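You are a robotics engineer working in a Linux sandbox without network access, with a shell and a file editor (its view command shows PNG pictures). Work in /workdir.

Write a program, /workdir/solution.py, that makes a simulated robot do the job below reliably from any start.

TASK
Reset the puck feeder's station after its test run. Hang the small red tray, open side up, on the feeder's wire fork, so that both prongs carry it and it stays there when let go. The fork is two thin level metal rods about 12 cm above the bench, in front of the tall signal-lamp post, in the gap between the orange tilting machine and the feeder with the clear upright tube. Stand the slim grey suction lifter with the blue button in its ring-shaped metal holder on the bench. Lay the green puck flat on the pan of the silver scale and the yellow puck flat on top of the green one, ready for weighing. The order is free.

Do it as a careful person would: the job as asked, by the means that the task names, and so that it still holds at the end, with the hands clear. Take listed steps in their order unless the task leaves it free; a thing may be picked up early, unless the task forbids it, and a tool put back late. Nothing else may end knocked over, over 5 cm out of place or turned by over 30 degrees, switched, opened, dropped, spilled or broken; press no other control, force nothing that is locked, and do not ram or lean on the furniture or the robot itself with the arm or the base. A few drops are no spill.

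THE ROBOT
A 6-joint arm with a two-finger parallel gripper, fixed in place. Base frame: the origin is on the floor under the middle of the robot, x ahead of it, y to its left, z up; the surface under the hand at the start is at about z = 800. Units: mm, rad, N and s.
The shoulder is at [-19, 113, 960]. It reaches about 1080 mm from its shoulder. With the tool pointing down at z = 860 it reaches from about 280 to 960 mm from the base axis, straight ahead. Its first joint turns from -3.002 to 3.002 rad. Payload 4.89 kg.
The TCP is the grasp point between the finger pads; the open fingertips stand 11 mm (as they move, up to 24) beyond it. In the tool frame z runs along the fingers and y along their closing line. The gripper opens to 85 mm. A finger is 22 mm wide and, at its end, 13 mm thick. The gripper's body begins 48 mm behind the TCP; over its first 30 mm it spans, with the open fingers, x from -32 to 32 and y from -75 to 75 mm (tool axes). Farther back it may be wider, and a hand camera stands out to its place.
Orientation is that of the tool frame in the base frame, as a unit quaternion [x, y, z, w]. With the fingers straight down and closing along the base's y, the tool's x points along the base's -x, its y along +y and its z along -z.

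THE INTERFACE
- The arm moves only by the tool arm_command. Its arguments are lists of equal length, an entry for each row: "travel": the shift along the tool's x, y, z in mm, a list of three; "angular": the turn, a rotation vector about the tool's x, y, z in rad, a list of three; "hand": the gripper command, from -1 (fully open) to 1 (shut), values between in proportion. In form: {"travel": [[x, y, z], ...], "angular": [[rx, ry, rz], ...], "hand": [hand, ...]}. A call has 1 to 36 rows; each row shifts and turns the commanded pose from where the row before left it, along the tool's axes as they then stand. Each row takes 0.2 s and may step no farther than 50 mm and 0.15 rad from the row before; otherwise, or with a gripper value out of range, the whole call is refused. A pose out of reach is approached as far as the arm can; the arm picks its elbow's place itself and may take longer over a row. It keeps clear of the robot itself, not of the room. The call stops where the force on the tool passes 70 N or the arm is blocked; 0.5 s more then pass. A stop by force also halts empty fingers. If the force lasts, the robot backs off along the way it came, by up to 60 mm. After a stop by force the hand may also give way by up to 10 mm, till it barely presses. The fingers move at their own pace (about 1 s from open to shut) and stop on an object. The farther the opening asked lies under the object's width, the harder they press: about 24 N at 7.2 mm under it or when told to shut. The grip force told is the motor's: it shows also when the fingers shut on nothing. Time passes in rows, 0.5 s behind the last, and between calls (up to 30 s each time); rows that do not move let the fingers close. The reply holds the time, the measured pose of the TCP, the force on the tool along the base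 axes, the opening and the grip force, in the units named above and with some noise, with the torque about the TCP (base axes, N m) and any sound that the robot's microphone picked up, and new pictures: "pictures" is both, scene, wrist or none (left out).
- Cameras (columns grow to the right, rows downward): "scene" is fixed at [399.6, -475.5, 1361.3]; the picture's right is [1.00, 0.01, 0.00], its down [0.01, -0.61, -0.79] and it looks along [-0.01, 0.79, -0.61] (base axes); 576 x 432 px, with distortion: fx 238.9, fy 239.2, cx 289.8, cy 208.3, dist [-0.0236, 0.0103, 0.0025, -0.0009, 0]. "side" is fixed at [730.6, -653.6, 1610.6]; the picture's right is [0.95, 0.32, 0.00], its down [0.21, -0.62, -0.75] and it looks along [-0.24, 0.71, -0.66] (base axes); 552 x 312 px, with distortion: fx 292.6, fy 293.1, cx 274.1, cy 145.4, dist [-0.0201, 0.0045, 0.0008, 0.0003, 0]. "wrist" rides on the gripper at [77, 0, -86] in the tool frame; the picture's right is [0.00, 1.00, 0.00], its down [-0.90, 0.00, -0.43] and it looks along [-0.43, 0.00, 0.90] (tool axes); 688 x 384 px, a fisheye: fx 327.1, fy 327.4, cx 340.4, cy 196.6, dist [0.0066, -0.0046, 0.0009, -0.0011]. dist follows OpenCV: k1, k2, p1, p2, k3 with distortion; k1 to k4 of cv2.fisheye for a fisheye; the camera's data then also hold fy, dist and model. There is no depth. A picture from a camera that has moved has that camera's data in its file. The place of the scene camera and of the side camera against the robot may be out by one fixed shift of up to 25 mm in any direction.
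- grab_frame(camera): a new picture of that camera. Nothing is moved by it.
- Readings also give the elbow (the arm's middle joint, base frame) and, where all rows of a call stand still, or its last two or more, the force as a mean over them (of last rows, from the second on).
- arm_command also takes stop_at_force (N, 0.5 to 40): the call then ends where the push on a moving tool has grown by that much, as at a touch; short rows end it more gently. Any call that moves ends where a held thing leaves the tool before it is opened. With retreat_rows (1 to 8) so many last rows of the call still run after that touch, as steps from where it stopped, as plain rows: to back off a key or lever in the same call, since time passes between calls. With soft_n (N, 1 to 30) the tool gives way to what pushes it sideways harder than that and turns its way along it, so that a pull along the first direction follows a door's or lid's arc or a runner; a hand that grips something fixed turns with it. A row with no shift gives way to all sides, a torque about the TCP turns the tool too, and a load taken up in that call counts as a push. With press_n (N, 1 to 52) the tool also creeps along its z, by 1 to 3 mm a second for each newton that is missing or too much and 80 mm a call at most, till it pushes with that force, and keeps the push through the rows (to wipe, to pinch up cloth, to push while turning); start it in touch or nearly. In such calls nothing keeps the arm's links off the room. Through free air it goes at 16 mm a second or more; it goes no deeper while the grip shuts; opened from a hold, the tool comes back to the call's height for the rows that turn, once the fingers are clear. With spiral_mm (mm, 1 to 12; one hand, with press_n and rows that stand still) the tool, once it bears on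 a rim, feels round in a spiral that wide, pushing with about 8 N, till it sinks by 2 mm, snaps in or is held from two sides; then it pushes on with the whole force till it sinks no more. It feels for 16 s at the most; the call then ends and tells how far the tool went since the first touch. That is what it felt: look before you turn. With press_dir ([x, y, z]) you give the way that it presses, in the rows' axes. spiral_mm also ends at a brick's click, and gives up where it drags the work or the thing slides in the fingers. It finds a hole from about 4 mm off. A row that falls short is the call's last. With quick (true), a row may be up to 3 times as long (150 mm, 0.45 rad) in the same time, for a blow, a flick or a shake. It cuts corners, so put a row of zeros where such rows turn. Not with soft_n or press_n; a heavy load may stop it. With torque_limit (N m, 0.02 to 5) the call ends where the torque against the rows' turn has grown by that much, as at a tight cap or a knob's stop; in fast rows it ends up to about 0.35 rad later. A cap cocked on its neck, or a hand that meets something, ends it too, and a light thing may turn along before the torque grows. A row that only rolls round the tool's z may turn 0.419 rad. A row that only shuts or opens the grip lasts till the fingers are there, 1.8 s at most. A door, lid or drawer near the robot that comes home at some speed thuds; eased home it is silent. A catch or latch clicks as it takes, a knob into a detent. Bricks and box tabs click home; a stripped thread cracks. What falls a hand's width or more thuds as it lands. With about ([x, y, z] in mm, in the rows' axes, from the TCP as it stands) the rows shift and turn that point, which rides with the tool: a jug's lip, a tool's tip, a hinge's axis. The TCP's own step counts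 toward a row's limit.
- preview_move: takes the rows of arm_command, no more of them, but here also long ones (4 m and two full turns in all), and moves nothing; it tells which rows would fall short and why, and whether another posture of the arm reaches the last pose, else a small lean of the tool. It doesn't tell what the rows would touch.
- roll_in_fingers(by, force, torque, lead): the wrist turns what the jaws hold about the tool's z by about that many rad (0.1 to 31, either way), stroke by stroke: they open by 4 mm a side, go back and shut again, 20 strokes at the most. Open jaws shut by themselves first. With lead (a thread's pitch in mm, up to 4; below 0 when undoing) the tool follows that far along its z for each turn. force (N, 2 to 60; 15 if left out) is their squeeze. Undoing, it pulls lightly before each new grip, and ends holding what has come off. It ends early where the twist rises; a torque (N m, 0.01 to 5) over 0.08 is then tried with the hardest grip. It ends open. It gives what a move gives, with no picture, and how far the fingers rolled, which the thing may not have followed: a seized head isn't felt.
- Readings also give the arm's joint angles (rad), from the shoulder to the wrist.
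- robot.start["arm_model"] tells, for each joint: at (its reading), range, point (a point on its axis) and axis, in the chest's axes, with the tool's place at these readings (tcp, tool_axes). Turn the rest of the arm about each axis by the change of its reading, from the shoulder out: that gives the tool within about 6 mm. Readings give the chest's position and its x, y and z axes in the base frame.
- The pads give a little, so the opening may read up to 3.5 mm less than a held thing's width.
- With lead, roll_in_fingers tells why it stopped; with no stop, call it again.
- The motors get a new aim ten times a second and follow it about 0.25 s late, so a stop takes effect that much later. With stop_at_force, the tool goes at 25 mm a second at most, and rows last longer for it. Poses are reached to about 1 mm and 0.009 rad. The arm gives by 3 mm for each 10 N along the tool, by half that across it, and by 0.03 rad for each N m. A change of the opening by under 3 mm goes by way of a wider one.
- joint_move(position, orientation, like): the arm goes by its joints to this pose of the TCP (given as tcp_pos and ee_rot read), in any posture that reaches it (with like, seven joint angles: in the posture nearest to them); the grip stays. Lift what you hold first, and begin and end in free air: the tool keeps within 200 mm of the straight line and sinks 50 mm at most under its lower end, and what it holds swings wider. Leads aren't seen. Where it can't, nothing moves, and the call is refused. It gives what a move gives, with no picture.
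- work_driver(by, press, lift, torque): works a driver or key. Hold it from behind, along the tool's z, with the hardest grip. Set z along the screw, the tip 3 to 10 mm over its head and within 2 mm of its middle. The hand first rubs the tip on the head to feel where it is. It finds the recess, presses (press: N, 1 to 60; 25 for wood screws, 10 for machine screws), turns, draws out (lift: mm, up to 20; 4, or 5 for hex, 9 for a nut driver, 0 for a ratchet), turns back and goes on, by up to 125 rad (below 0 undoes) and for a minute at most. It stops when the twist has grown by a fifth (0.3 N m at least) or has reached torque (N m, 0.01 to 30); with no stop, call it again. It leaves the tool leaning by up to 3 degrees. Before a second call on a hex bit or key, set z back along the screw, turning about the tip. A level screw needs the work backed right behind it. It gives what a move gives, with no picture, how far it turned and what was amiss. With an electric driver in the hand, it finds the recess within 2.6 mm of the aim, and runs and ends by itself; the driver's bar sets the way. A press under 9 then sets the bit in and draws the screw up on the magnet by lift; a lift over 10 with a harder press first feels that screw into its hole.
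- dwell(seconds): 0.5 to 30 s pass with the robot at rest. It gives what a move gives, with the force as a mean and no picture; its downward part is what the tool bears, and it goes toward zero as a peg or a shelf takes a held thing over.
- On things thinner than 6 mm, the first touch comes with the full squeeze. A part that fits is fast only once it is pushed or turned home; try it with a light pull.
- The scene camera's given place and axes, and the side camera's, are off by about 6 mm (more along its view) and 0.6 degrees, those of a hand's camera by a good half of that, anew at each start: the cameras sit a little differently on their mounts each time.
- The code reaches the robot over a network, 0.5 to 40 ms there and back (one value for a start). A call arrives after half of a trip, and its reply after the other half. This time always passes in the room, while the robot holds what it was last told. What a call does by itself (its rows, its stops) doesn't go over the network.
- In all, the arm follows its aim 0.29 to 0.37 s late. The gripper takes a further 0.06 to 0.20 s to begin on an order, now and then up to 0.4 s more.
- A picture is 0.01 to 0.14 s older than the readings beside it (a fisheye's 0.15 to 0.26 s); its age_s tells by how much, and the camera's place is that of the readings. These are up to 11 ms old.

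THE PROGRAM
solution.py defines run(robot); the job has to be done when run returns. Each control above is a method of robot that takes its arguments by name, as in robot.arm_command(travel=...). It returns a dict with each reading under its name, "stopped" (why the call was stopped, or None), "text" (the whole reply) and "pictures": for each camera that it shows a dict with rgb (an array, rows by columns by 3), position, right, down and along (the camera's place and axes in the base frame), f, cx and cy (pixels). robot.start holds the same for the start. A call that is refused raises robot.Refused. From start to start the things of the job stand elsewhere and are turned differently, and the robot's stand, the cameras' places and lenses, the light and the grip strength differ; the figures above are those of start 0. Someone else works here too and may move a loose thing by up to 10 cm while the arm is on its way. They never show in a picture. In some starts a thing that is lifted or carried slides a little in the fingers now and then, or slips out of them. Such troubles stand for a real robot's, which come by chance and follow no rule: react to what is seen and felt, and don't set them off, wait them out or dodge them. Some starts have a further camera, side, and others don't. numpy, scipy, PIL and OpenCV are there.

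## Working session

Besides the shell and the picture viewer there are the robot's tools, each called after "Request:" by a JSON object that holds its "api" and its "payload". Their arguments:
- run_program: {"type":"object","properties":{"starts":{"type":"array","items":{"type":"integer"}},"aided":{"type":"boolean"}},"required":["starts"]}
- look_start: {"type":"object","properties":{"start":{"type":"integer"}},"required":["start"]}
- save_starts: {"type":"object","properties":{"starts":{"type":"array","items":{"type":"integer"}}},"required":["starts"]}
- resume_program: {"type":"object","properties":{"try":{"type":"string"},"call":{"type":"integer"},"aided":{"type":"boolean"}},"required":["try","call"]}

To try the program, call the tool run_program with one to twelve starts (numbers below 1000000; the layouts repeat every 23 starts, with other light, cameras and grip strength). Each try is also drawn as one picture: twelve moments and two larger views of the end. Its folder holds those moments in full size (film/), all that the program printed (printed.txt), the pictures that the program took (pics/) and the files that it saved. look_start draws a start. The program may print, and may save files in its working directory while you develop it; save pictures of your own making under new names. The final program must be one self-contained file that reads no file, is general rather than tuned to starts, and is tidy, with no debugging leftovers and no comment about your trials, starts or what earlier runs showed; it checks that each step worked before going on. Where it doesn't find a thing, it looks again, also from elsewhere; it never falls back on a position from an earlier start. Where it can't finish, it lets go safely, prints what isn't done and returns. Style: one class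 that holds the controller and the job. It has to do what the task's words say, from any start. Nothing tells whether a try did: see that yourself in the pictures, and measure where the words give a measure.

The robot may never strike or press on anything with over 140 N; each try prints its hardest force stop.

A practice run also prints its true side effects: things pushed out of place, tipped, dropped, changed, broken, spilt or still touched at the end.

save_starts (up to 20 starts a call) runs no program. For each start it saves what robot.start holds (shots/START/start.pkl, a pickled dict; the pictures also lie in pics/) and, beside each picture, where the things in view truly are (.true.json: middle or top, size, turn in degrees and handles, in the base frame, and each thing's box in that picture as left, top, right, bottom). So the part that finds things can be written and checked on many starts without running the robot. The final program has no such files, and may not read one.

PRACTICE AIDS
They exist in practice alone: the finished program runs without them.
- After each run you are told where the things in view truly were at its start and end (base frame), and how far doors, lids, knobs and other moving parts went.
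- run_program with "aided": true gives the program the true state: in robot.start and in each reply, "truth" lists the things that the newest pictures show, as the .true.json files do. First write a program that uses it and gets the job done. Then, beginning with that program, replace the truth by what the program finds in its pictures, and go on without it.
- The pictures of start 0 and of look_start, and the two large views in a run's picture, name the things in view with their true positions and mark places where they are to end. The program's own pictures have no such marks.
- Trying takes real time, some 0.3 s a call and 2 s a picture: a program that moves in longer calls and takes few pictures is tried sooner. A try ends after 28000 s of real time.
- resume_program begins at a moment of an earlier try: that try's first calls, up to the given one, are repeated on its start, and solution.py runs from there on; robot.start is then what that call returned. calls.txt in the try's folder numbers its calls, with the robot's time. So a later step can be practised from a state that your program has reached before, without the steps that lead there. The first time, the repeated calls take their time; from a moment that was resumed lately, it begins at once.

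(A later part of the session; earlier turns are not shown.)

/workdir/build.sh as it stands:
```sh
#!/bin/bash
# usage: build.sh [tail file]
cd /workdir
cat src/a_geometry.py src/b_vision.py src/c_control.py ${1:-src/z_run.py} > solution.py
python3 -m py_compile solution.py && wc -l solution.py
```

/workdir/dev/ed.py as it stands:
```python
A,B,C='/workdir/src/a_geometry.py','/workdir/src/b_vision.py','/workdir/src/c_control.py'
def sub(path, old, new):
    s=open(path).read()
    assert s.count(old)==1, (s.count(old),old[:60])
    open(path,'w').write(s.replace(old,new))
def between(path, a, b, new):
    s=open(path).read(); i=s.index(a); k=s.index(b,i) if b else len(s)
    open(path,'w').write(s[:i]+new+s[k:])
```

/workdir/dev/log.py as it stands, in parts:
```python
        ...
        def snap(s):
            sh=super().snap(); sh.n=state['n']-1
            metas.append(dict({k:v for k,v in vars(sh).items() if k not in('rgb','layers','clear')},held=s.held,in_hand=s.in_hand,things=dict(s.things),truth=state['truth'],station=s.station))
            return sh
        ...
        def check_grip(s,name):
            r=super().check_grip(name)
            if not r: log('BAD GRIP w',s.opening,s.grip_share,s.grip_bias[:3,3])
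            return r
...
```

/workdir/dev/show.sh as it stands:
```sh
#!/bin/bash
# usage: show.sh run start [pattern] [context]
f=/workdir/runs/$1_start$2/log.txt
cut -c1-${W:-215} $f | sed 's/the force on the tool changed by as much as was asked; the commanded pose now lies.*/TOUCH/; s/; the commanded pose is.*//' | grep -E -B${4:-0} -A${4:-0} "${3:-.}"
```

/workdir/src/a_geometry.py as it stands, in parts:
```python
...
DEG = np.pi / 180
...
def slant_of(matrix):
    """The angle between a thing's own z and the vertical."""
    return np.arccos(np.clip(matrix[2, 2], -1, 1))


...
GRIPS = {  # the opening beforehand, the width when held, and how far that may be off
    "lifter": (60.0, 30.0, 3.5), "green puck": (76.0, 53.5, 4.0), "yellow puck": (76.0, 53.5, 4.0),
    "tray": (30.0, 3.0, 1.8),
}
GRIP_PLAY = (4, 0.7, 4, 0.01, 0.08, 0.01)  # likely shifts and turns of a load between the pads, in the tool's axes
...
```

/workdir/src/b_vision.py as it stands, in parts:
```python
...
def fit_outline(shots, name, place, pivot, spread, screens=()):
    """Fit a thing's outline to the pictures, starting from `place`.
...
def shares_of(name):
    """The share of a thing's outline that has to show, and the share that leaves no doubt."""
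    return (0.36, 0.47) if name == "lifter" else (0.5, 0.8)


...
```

Request:
{"api": "run_program", "payload": {"starts": [1,4,7,9,15], "aided": true}}

```text
start 1: the program ran to its end; ended at 214 s after 154 calls; force stops 0; side effects: none; picture: runs/018_start1/film.png
truly, at the start (base frame, mm): catch tray middle [393.0, 383.0, 817.0], turned 167.0 degrees; tray fork under the feeder outlet top [75.0, 789.0, 925.0], turned 45.0 degrees; suction lifter middle [639.0, 488.0, 864.0], turned -55.0 degrees; lifter holder top [711.0, 329.0, 842.0], turned 45.0 degrees; puck middle [545.0, 681.0, 810.0], turned -155.0 degrees; bench scale pan top [406.0, 82.0, 818.0], turned 45.0 degrees; puck middle [443.0, 709.0, 810.0], turned 155.0 degrees; bench scale tare button middle [518.0, 47.0, 819.0], slid to -0.0 (shut 0.0, open 2.0); square block middle [579.0, 156.0, 814.0], turned 50.0 degrees; square block middle [535.0, 200.0, 814.0], turned 56.0 degrees; bench scale middle [419.0, 69.0, 809.0], turned 45.0 degrees; square block middle [622.0, 199.0, 814.0], turned 37.0 degrees; square block middle [578.0, 243.0, 814.0], turned 42.0 degrees
truly, at the end (base frame, mm): catch tray middle [393.0, 383.0, 817.0], turned 167.0 degrees; tray fork under the feeder outlet top [75.0, 789.0, 925.0], turned 45.0 degrees; suction lifter middle [713.0, 330.0, 872.0], turned 6.0 degrees; lifter holder top [711.0, 329.0, 842.0], turned 45.0 degrees; puck middle [545.0, 681.0, 810.0], turned -155.0 degrees; bench scale pan top [406.0, 82.0, 818.0], turned 45.0 degrees; puck middle [443.0, 709.0, 810.0], turned 155.0 degrees; lifter button middle [713.0, 330.0, 939.0], slid to -0.0 (shut 0.0, open 2.0); pendant feed key middle [796.0, 435.0, 917.0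], slid to -0.0 (shut 0.0, open 2.0); scan key middle [802.0, 429.0, 892.0], slid to -0.0 (shut 0.0, open 2.0); square block middle [664.0, 241.0, 814.0], turned 47.0 degrees; square block middle [620.0, 285.0, 814.0], turned 51.0 degrees; clear key middle [808.0, 423.0, 868.0], slid to -0.0 (shut 0.0, open 2.0); square block middle [622.0, 199.0, 814.0], turned 37.0 degrees; square block middle [578.0, 243.0, 814.0], turned 42.0 degrees; block tray middle [599.0, 221.0, 808.0], turned 44.0 degrees
truly, parts that move: bench scale tare button slides from 0 (shut) to 2 (open) mm: -0 at the start, -0 to -0 on the way, -0 at the end; orange cradle turns from -45 (shut) to 45 (open) degrees: 41 at the start, 41 to 41 on the way, 41 at the end; lifter button slides from 0 (shut) to 2 (open) mm: -0 at the start, -0 to -0 on the way, -0 at the end; mode switch turns from -35 (shut) to 35 (open) degrees: 35 at the start, 35 to 35 on the way, 35 at the end; pendant feed key slides from 0 (shut) to 2 (open) mm: -0 at the start, -0 to -0 on the way, -0 at the end; scan key slides from 0 (shut) to 2 (open) mm: -0 at the start, -0 to -0 on the way, -0 at the end; clear key slides from 0 (shut) to 2 (open) mm: -0 at the start, -0 to -0 on the way, -0 at the end; stop button cap turns from 0 (shut) to 50 (open) degrees: -0 at the start, -0 to -0 on the way, -0 at the end
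trouble: the lifter slipped out of the fingers
lifter done True

start 4: the program ran to its end; ended at 206 s after 149 calls; force stops 0; side effects: none; picture: runs/018_start4/film.png
truly, at the start (base frame, mm): catch tray middle [334.0, -263.0, 817.0], turned 41.0 degrees; tray fork under the feeder outlet top [860.0, -75.0, 925.0], turned -45.0 degrees; suction lifter middle [552.0, -493.0, 864.0], turned -96.0 degrees; lifter holder top [400.0, -710.0, 842.0], turned -45.0 degrees; puck middle [600.0, -647.0, 810.0], turned 75.0 degrees; bench scale pan top [156.0, -402.0, 818.0], turned -45.0 degrees; puck middle [764.0, -447.0, 810.0], turned -162.0 degrees; orange cradle middle [667.0, -74.0, 1057.0], turned to 41.0 degrees (shut -45.0, open 45.0)
truly, at the end (base frame, mm): catch tray middle [334.0, -263.0, 817.0], turned 41.0 degrees; tray fork under the feeder outlet top [860.0, -75.0, 925.0], turned -45.0 degrees; suction lifter middle [401.0, -709.0, 872.0], turned -125.0 degrees; lifter holder top [400.0, -710.0, 842.0], turned -45.0 degrees; puck middle [600.0, -647.0, 810.0], turned 75.0 degrees; bench scale pan top [156.0, -402.0, 818.0], turned -45.0 degrees; puck middle [764.0, -447.0, 810.0], turned -162.0 degrees; lifter button middle [401.0, -709.0, 939.0], slid to -0.0 (shut 0.0, open 2.0); pendant feed key middle [506.0, -795.0, 917.0], slid to -0.0 (shut 0.0, open 2.0); square block middle [316.0, -660.0, 814.0], turned -43.0 degrees; scan key middle [500.0, -801.0, 892.0], slid to -0.0 (shut 0.0, open 2.0); square block middle [346.0, -638.0, 814.0], turned -25.0 degrees; square block middle [273.0, -618.0, 814.0], turned -53.0 degrees; clear key middle [494.0, -807.0, 868.0], slid to -0.0 (shut 0.0, open 2.0);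 square block middle [310.0, -571.0, 814.0], turned -41.0 degrees; block tray middle [296.0, -595.0, 808.0], turned -46.0 degrees
truly, parts that move: orange cradle turns from -45 (shut) to 45 (open) degrees: 41 at the start, 41 to 41 on the way, 41 at the end; lifter button slides from 0 (shut) to 2 (open) mm: -0 at the start, -0 to -0 on the way, -0 at the end; pendant feed key slides from 0 (shut) to 2 (open) mm: -0 at the start, -0 to -0 on the way, -0 at the end; scan key slides from 0 (shut) to 2 (open) mm: -0 at the start, -0 to -0 on the way, -0 at the end; mode switch turns from -35 (shut) to 35 (open) degrees: 35 at the start, 35 to 35 on the way, 35 at the end; clear key slides from 0 (shut) to 2 (open) mm: -0 at the start, -0 to -0 on the way, -0 at the end; bench scale tare button slides from 0 (shut) to 2 (open) mm: -0 at the start, -0 to -0 on the way, -0 at the end
trouble: the lifter slipped out of the fingers
lifter done True

start 7: the program ran to its end; ended at 250 s after 186 calls; force stops 0; side effects: none; picture: runs/018_start7/film.png
truly, at the start (base frame, mm): catch tray middle [363.0, -269.0, 817.0], turned 23.0 degrees; tray fork under the feeder outlet top [860.0, -146.0, 925.0], turned -45.0 degrees; suction lifter middle [643.0, -705.0, 864.0], turned 32.0 degrees; lifter holder top [400.0, -781.0, 842.0], turned -45.0 degrees; puck middle [570.0, -611.0, 810.0], turned 115.0 degrees; bench scale pan top [168.0, -411.0, 818.0], turned -45.0 degrees; puck middle [780.0, -515.0, 810.0], turned -79.0 degrees; bench scale middle [155.0, -424.0, 809.0], turned -45.0 degrees; square block middle [286.0, -540.0, 814.0], turned -34.0 degrees; orange cradle middle [667.0, -145.0, 1057.0], turned to 41.0 degrees (shut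 -45.0, open 45.0)
truly, at the end (base frame, mm): catch tray middle [363.0, -269.0, 817.0], turned 23.0 degrees; tray fork under the feeder outlet top [860.0, -146.0, 925.0], turned -45.0 degrees; suction lifter middle [399.0, -782.0, 872.0], turned -91.0 degrees; lifter holder top [400.0, -781.0, 842.0], turned -45.0 degrees; puck middle [570.0, -611.0, 810.0], turned 115.0 degrees; bench scale pan top [168.0, -411.0, 818.0], turned -45.0 degrees; puck middle [780.0, -515.0, 810.0], turned -79.0 degrees; lifter button middle [399.0, -782.0, 939.0], slid to -0.0 (shut 0.0, open 2.0); pendant feed key middle [506.0, -866.0, 917.0], slid to -0.0 (shut 0.0, open 2.0); square block middle [327.0, -669.0, 814.0], turned -43.0 degrees; scan key middle [500.0, -872.0, 892.0], slid to -0.0 (shut 0.0, open 2.0); square block middle [371.0, -625.0, 814.0], turned -39.0 degrees; clear key middle [494.0, -878.0, 868.0], slid to -0.0 (shut 0.0, open 2.0); square block middle [284.0, -626.0, 814.0], turned -53.0 degrees; square block middle [328.0, -583.0, 814.0], turned -48.0 degrees; block tray middle [307.0, -604.0, 808.0], turned -46.0 degrees
truly, parts that move: orange cradle turns from -45 (shut) to 45 (open) degrees: 41 at the start, 41 to 41 on the way, 41 at the end; bench scale tare button slides from 0 (shut) to 2 (open) mm: -0 at the start, -0 to -0 on the way, -0 at the end; lifter button slides from 0 (shut) to 2 (open) mm: -0 at the start, -0 to -0 on the way, -0 at the end; pendant feed key slides from 0 (shut) to 2 (open) mm: -0 at the start, -0 to -0 on the way, -0 at the end; scan key slides from 0 (shut) to 2 (open) mm: -0 at the start, -0 to -0 on the way, -0 at the end; clear key slides from 0 (shut) to 2 (open) mm: -0 at the start, -0 to -0 on the way,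 -0 at the end; mode switch turns from -35 (shut) to 35 (open) degrees: 35 at the start, 35 to 35 on the way, 35 at the end
trouble: the lifter slipped out of the fingers
trouble: no clear way for the arm
lifter done True

start 9: the program ran to its end; ended at 203 s after 136 calls; force stops 0; side effects: none; picture: runs/018_start9/film.png
truly, at the start (base frame, mm): catch tray middle [674.0, 164.0, 817.0], turned -30.0 degrees; tray fork under the feeder outlet top [661.0, 555.0, 925.0], turned 0.0 degrees; suction lifter middle [892.0, -69.0, 864.0], turned -136.0 degrees; lifter holder top [785.0, -220.0, 842.0], turned 0.0 degrees; puck middle [792.0, 202.0, 810.0], turned 120.0 degrees; bench scale pan top [395.0, -88.0, 818.0], turned 0.0 degrees; puck middle [788.0, 307.0, 810.0], turned 7.0 degrees; bench scale tare button middle [450.0, -192.0, 819.0], slid to -0.0 (shut 0.0, open 2.0); square block middle [570.0, -158.0, 814.0], turned 5.0 degrees; square block middle [630.0, -158.0, 814.0], turned -8.0 degrees; square block middle [570.0, -96.0, 814.0], turned 11.0 degrees; bench scale middle [395.0, -106.0, 809.0], turned 0.0 degrees; block tray middle [630.0, -126.0, 808.0], turned -1.0 degrees; square block middle [630.0, -96.0, 814.0], turned -3.0 degrees; square block middle [690.0, -158.0, 814.0], turned 2.0 degrees
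truly, at the end (base frame, mm): catch tray middle [674.0, 164.0, 817.0], turned -30.0 degrees; tray fork under the feeder outlet top [661.0, 555.0, 925.0], turned 0.0 degrees; suction lifter middle [927.0, 221.0, 815.0], turned -126.0 degrees; lifter holder top [785.0, -220.0, 842.0], turned 0.0 degrees; puck middle [792.0, 202.0, 810.0], turned 120.0 degrees; bench scale pan top [395.0, -88.0, 818.0], turned 0.0 degrees; puck middle [788.0, 307.0, 810.0], turned 7.0 degrees; box middle [1016.0, 70.0, 996.0], turned 1.0 degrees; box middle [1059.0, 71.0, 996.0], turned 0.0 degrees; box middle [980.0, 273.0, 1016.0], turned 1.0 degrees; pocket tray middle [1056.0, 172.0, 1009.0], turned 1.0 degrees; box middle [982.0, 275.0, 996.0], turned 1.0 degrees; box middle [1012.0, 273.0, 1016.0], turned 0.0 degrees; box middle [1013.0, 275.0, 996.0], turned 1.0 degrees; box middle [1102.0, 71.0, 996.0], turned 1.0 degrees; box middle [1145.0, 72.0, 996.0], turned 1.0 degrees
truly, parts that move: bench scale tare button slides from 0 (shut) to 2 (open) mm: -0 at the start, -0 to -0 on the way, -0 at the end; orange cradle turns from -45 (shut) to 45 (open) degrees: 41 at the start, 41 to 41 on the way, 41 at the end; lifter button slides from 0 (shut) to 2 (open) mm: -0 at the start, -0 to -0 on the way, -0 at the end; mode switch turns from -35 (shut) to 35 (open) degrees: 35 at the start, 35 to 35 on the way, 35 at the end; pendant feed key slides from 0 (shut) to 2 (open) mm: -0 at the start, -0 to -0 on the way, -0 at the end; scan key slides from 0 (shut) to 2 (open) mm: -0 at the start, -0 to -0 on the way, -0 at the end; clear key slides from 0 (shut) to 2 (open) mm: -0 at the start, -0 to -0 on the way, -0 at the end; red stop button slides from 0 (shut) to 6 (open)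 mm: -0 at the start, -0 to -0 on the way, -0 at the end
trouble: the lifter slipped out of the fingers
trouble: no room to take the lifter
trouble: no room to take the lifter
trouble: no room to take the lifter
trouble: no room to take the lifter
lifter done False

start 15: the program ran to its end; ended at 274 s after 188 calls; force stops 0; side effects: none; picture: runs/018_start15/film.png
truly, at the start (base frame, mm): catch tray middle [605.0, 155.0, 817.0], turned 88.0 degrees; tray fork under the feeder outlet top [611.0, 655.0, 925.0], turned 0.0 degrees; suction lifter middle [827.0, 24.0, 864.0], turned -114.0 degrees; lifter holder top [735.0, -120.0, 842.0], turned 0.0 degrees; puck middle [848.0, 172.0, 810.0], turned 19.0 degrees; bench scale pan top [345.0, -62.0, 818.0], turned 0.0 degrees; puck middle [779.0, 259.0, 810.0], turned 124.0 degrees; square block middle [520.0, -132.0, 814.0], turned 5.0 degrees; square block middle [520.0, -70.0, 814.0], turned 11.0 degrees; bench scale tare button middle [400.0, -166.0, 819.0], slid to -0.0 (shut 0.0, open 2.0); square block middle [580.0, -132.0, 814.0], turned -8.0 degrees
truly, at the end (base frame, mm): catch tray middle [605.0, 155.0, 817.0], turned 88.0 degrees; tray fork under the feeder outlet top [611.0, 655.0, 925.0], turned 0.0 degrees; suction lifter middle [737.0, -122.0, 872.0], turned -91.0 degrees; lifter holder top [735.0, -120.0, 842.0], turned 0.0 degrees; puck middle [848.0, 172.0, 810.0], turned 19.0 degrees; bench scale pan top [345.0, -62.0, 818.0], turned 0.0 degrees; puck middle [779.0, 259.0, 810.0], turned 124.0 degrees; lifter button middle [737.0, -122.0, 939.0], slid to -0.0 (shut 0.0, open 2.0); pendant feed key middle [870.0, -105.0, 917.0], slid to -0.0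 (shut 0.0, open 2.0); square block middle [640.0, -132.0, 814.0], turned 2.0 degrees; square block middle [640.0, -70.0, 814.0], turned 6.0 degrees; scan key middle [870.0, -113.0, 892.0], slid to -0.0 (shut 0.0, open 2.0); square block middle [580.0, -132.0, 814.0], turned -8.0 degrees; square block middle [580.0, -70.0, 814.0], turned -3.0 degrees; block tray middle [580.0, -100.0, 808.0], turned -1.0 degrees; clear key middle [870.0, -122.0, 868.0], slid to -0.0 (shut 0.0, open 2.0)
truly, parts that move: bench scale tare button slides from 0 (shut) to 2 (open) mm: -0 at the start, -0 to -0 on the way, -0 at the end; orange cradle turns from -45 (shut) to 45 (open) degrees: 41 at the start, 41 to 41 on the way, 41 at the end; lifter button slides from 0 (shut) to 2 (open) mm: -0 at the start, -0 to -0 on the way, -0 at the end; pendant feed key slides from 0 (shut) to 2 (open) mm: -0 at the start, -0 to -0 on the way, -0 at the end; scan key slides from 0 (shut) to 2 (open) mm: -0 at the start, -0 to -0 on the way, -0 at the end; mode switch turns from -35 (shut) to 35 (open) degrees: 35 at the start, 35 to 35 on the way, 35 at the end; clear key slides from 0 (shut) to 2 (open) mm: -0 at the start, -0 to -0 on the way, -0 at the end
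trouble: the lifter slipped out of the fingers
trouble: the fingers missed the lifter
trouble: the fingers missed the lifter
trouble: the fingers missed the lifter
lifter done True
```

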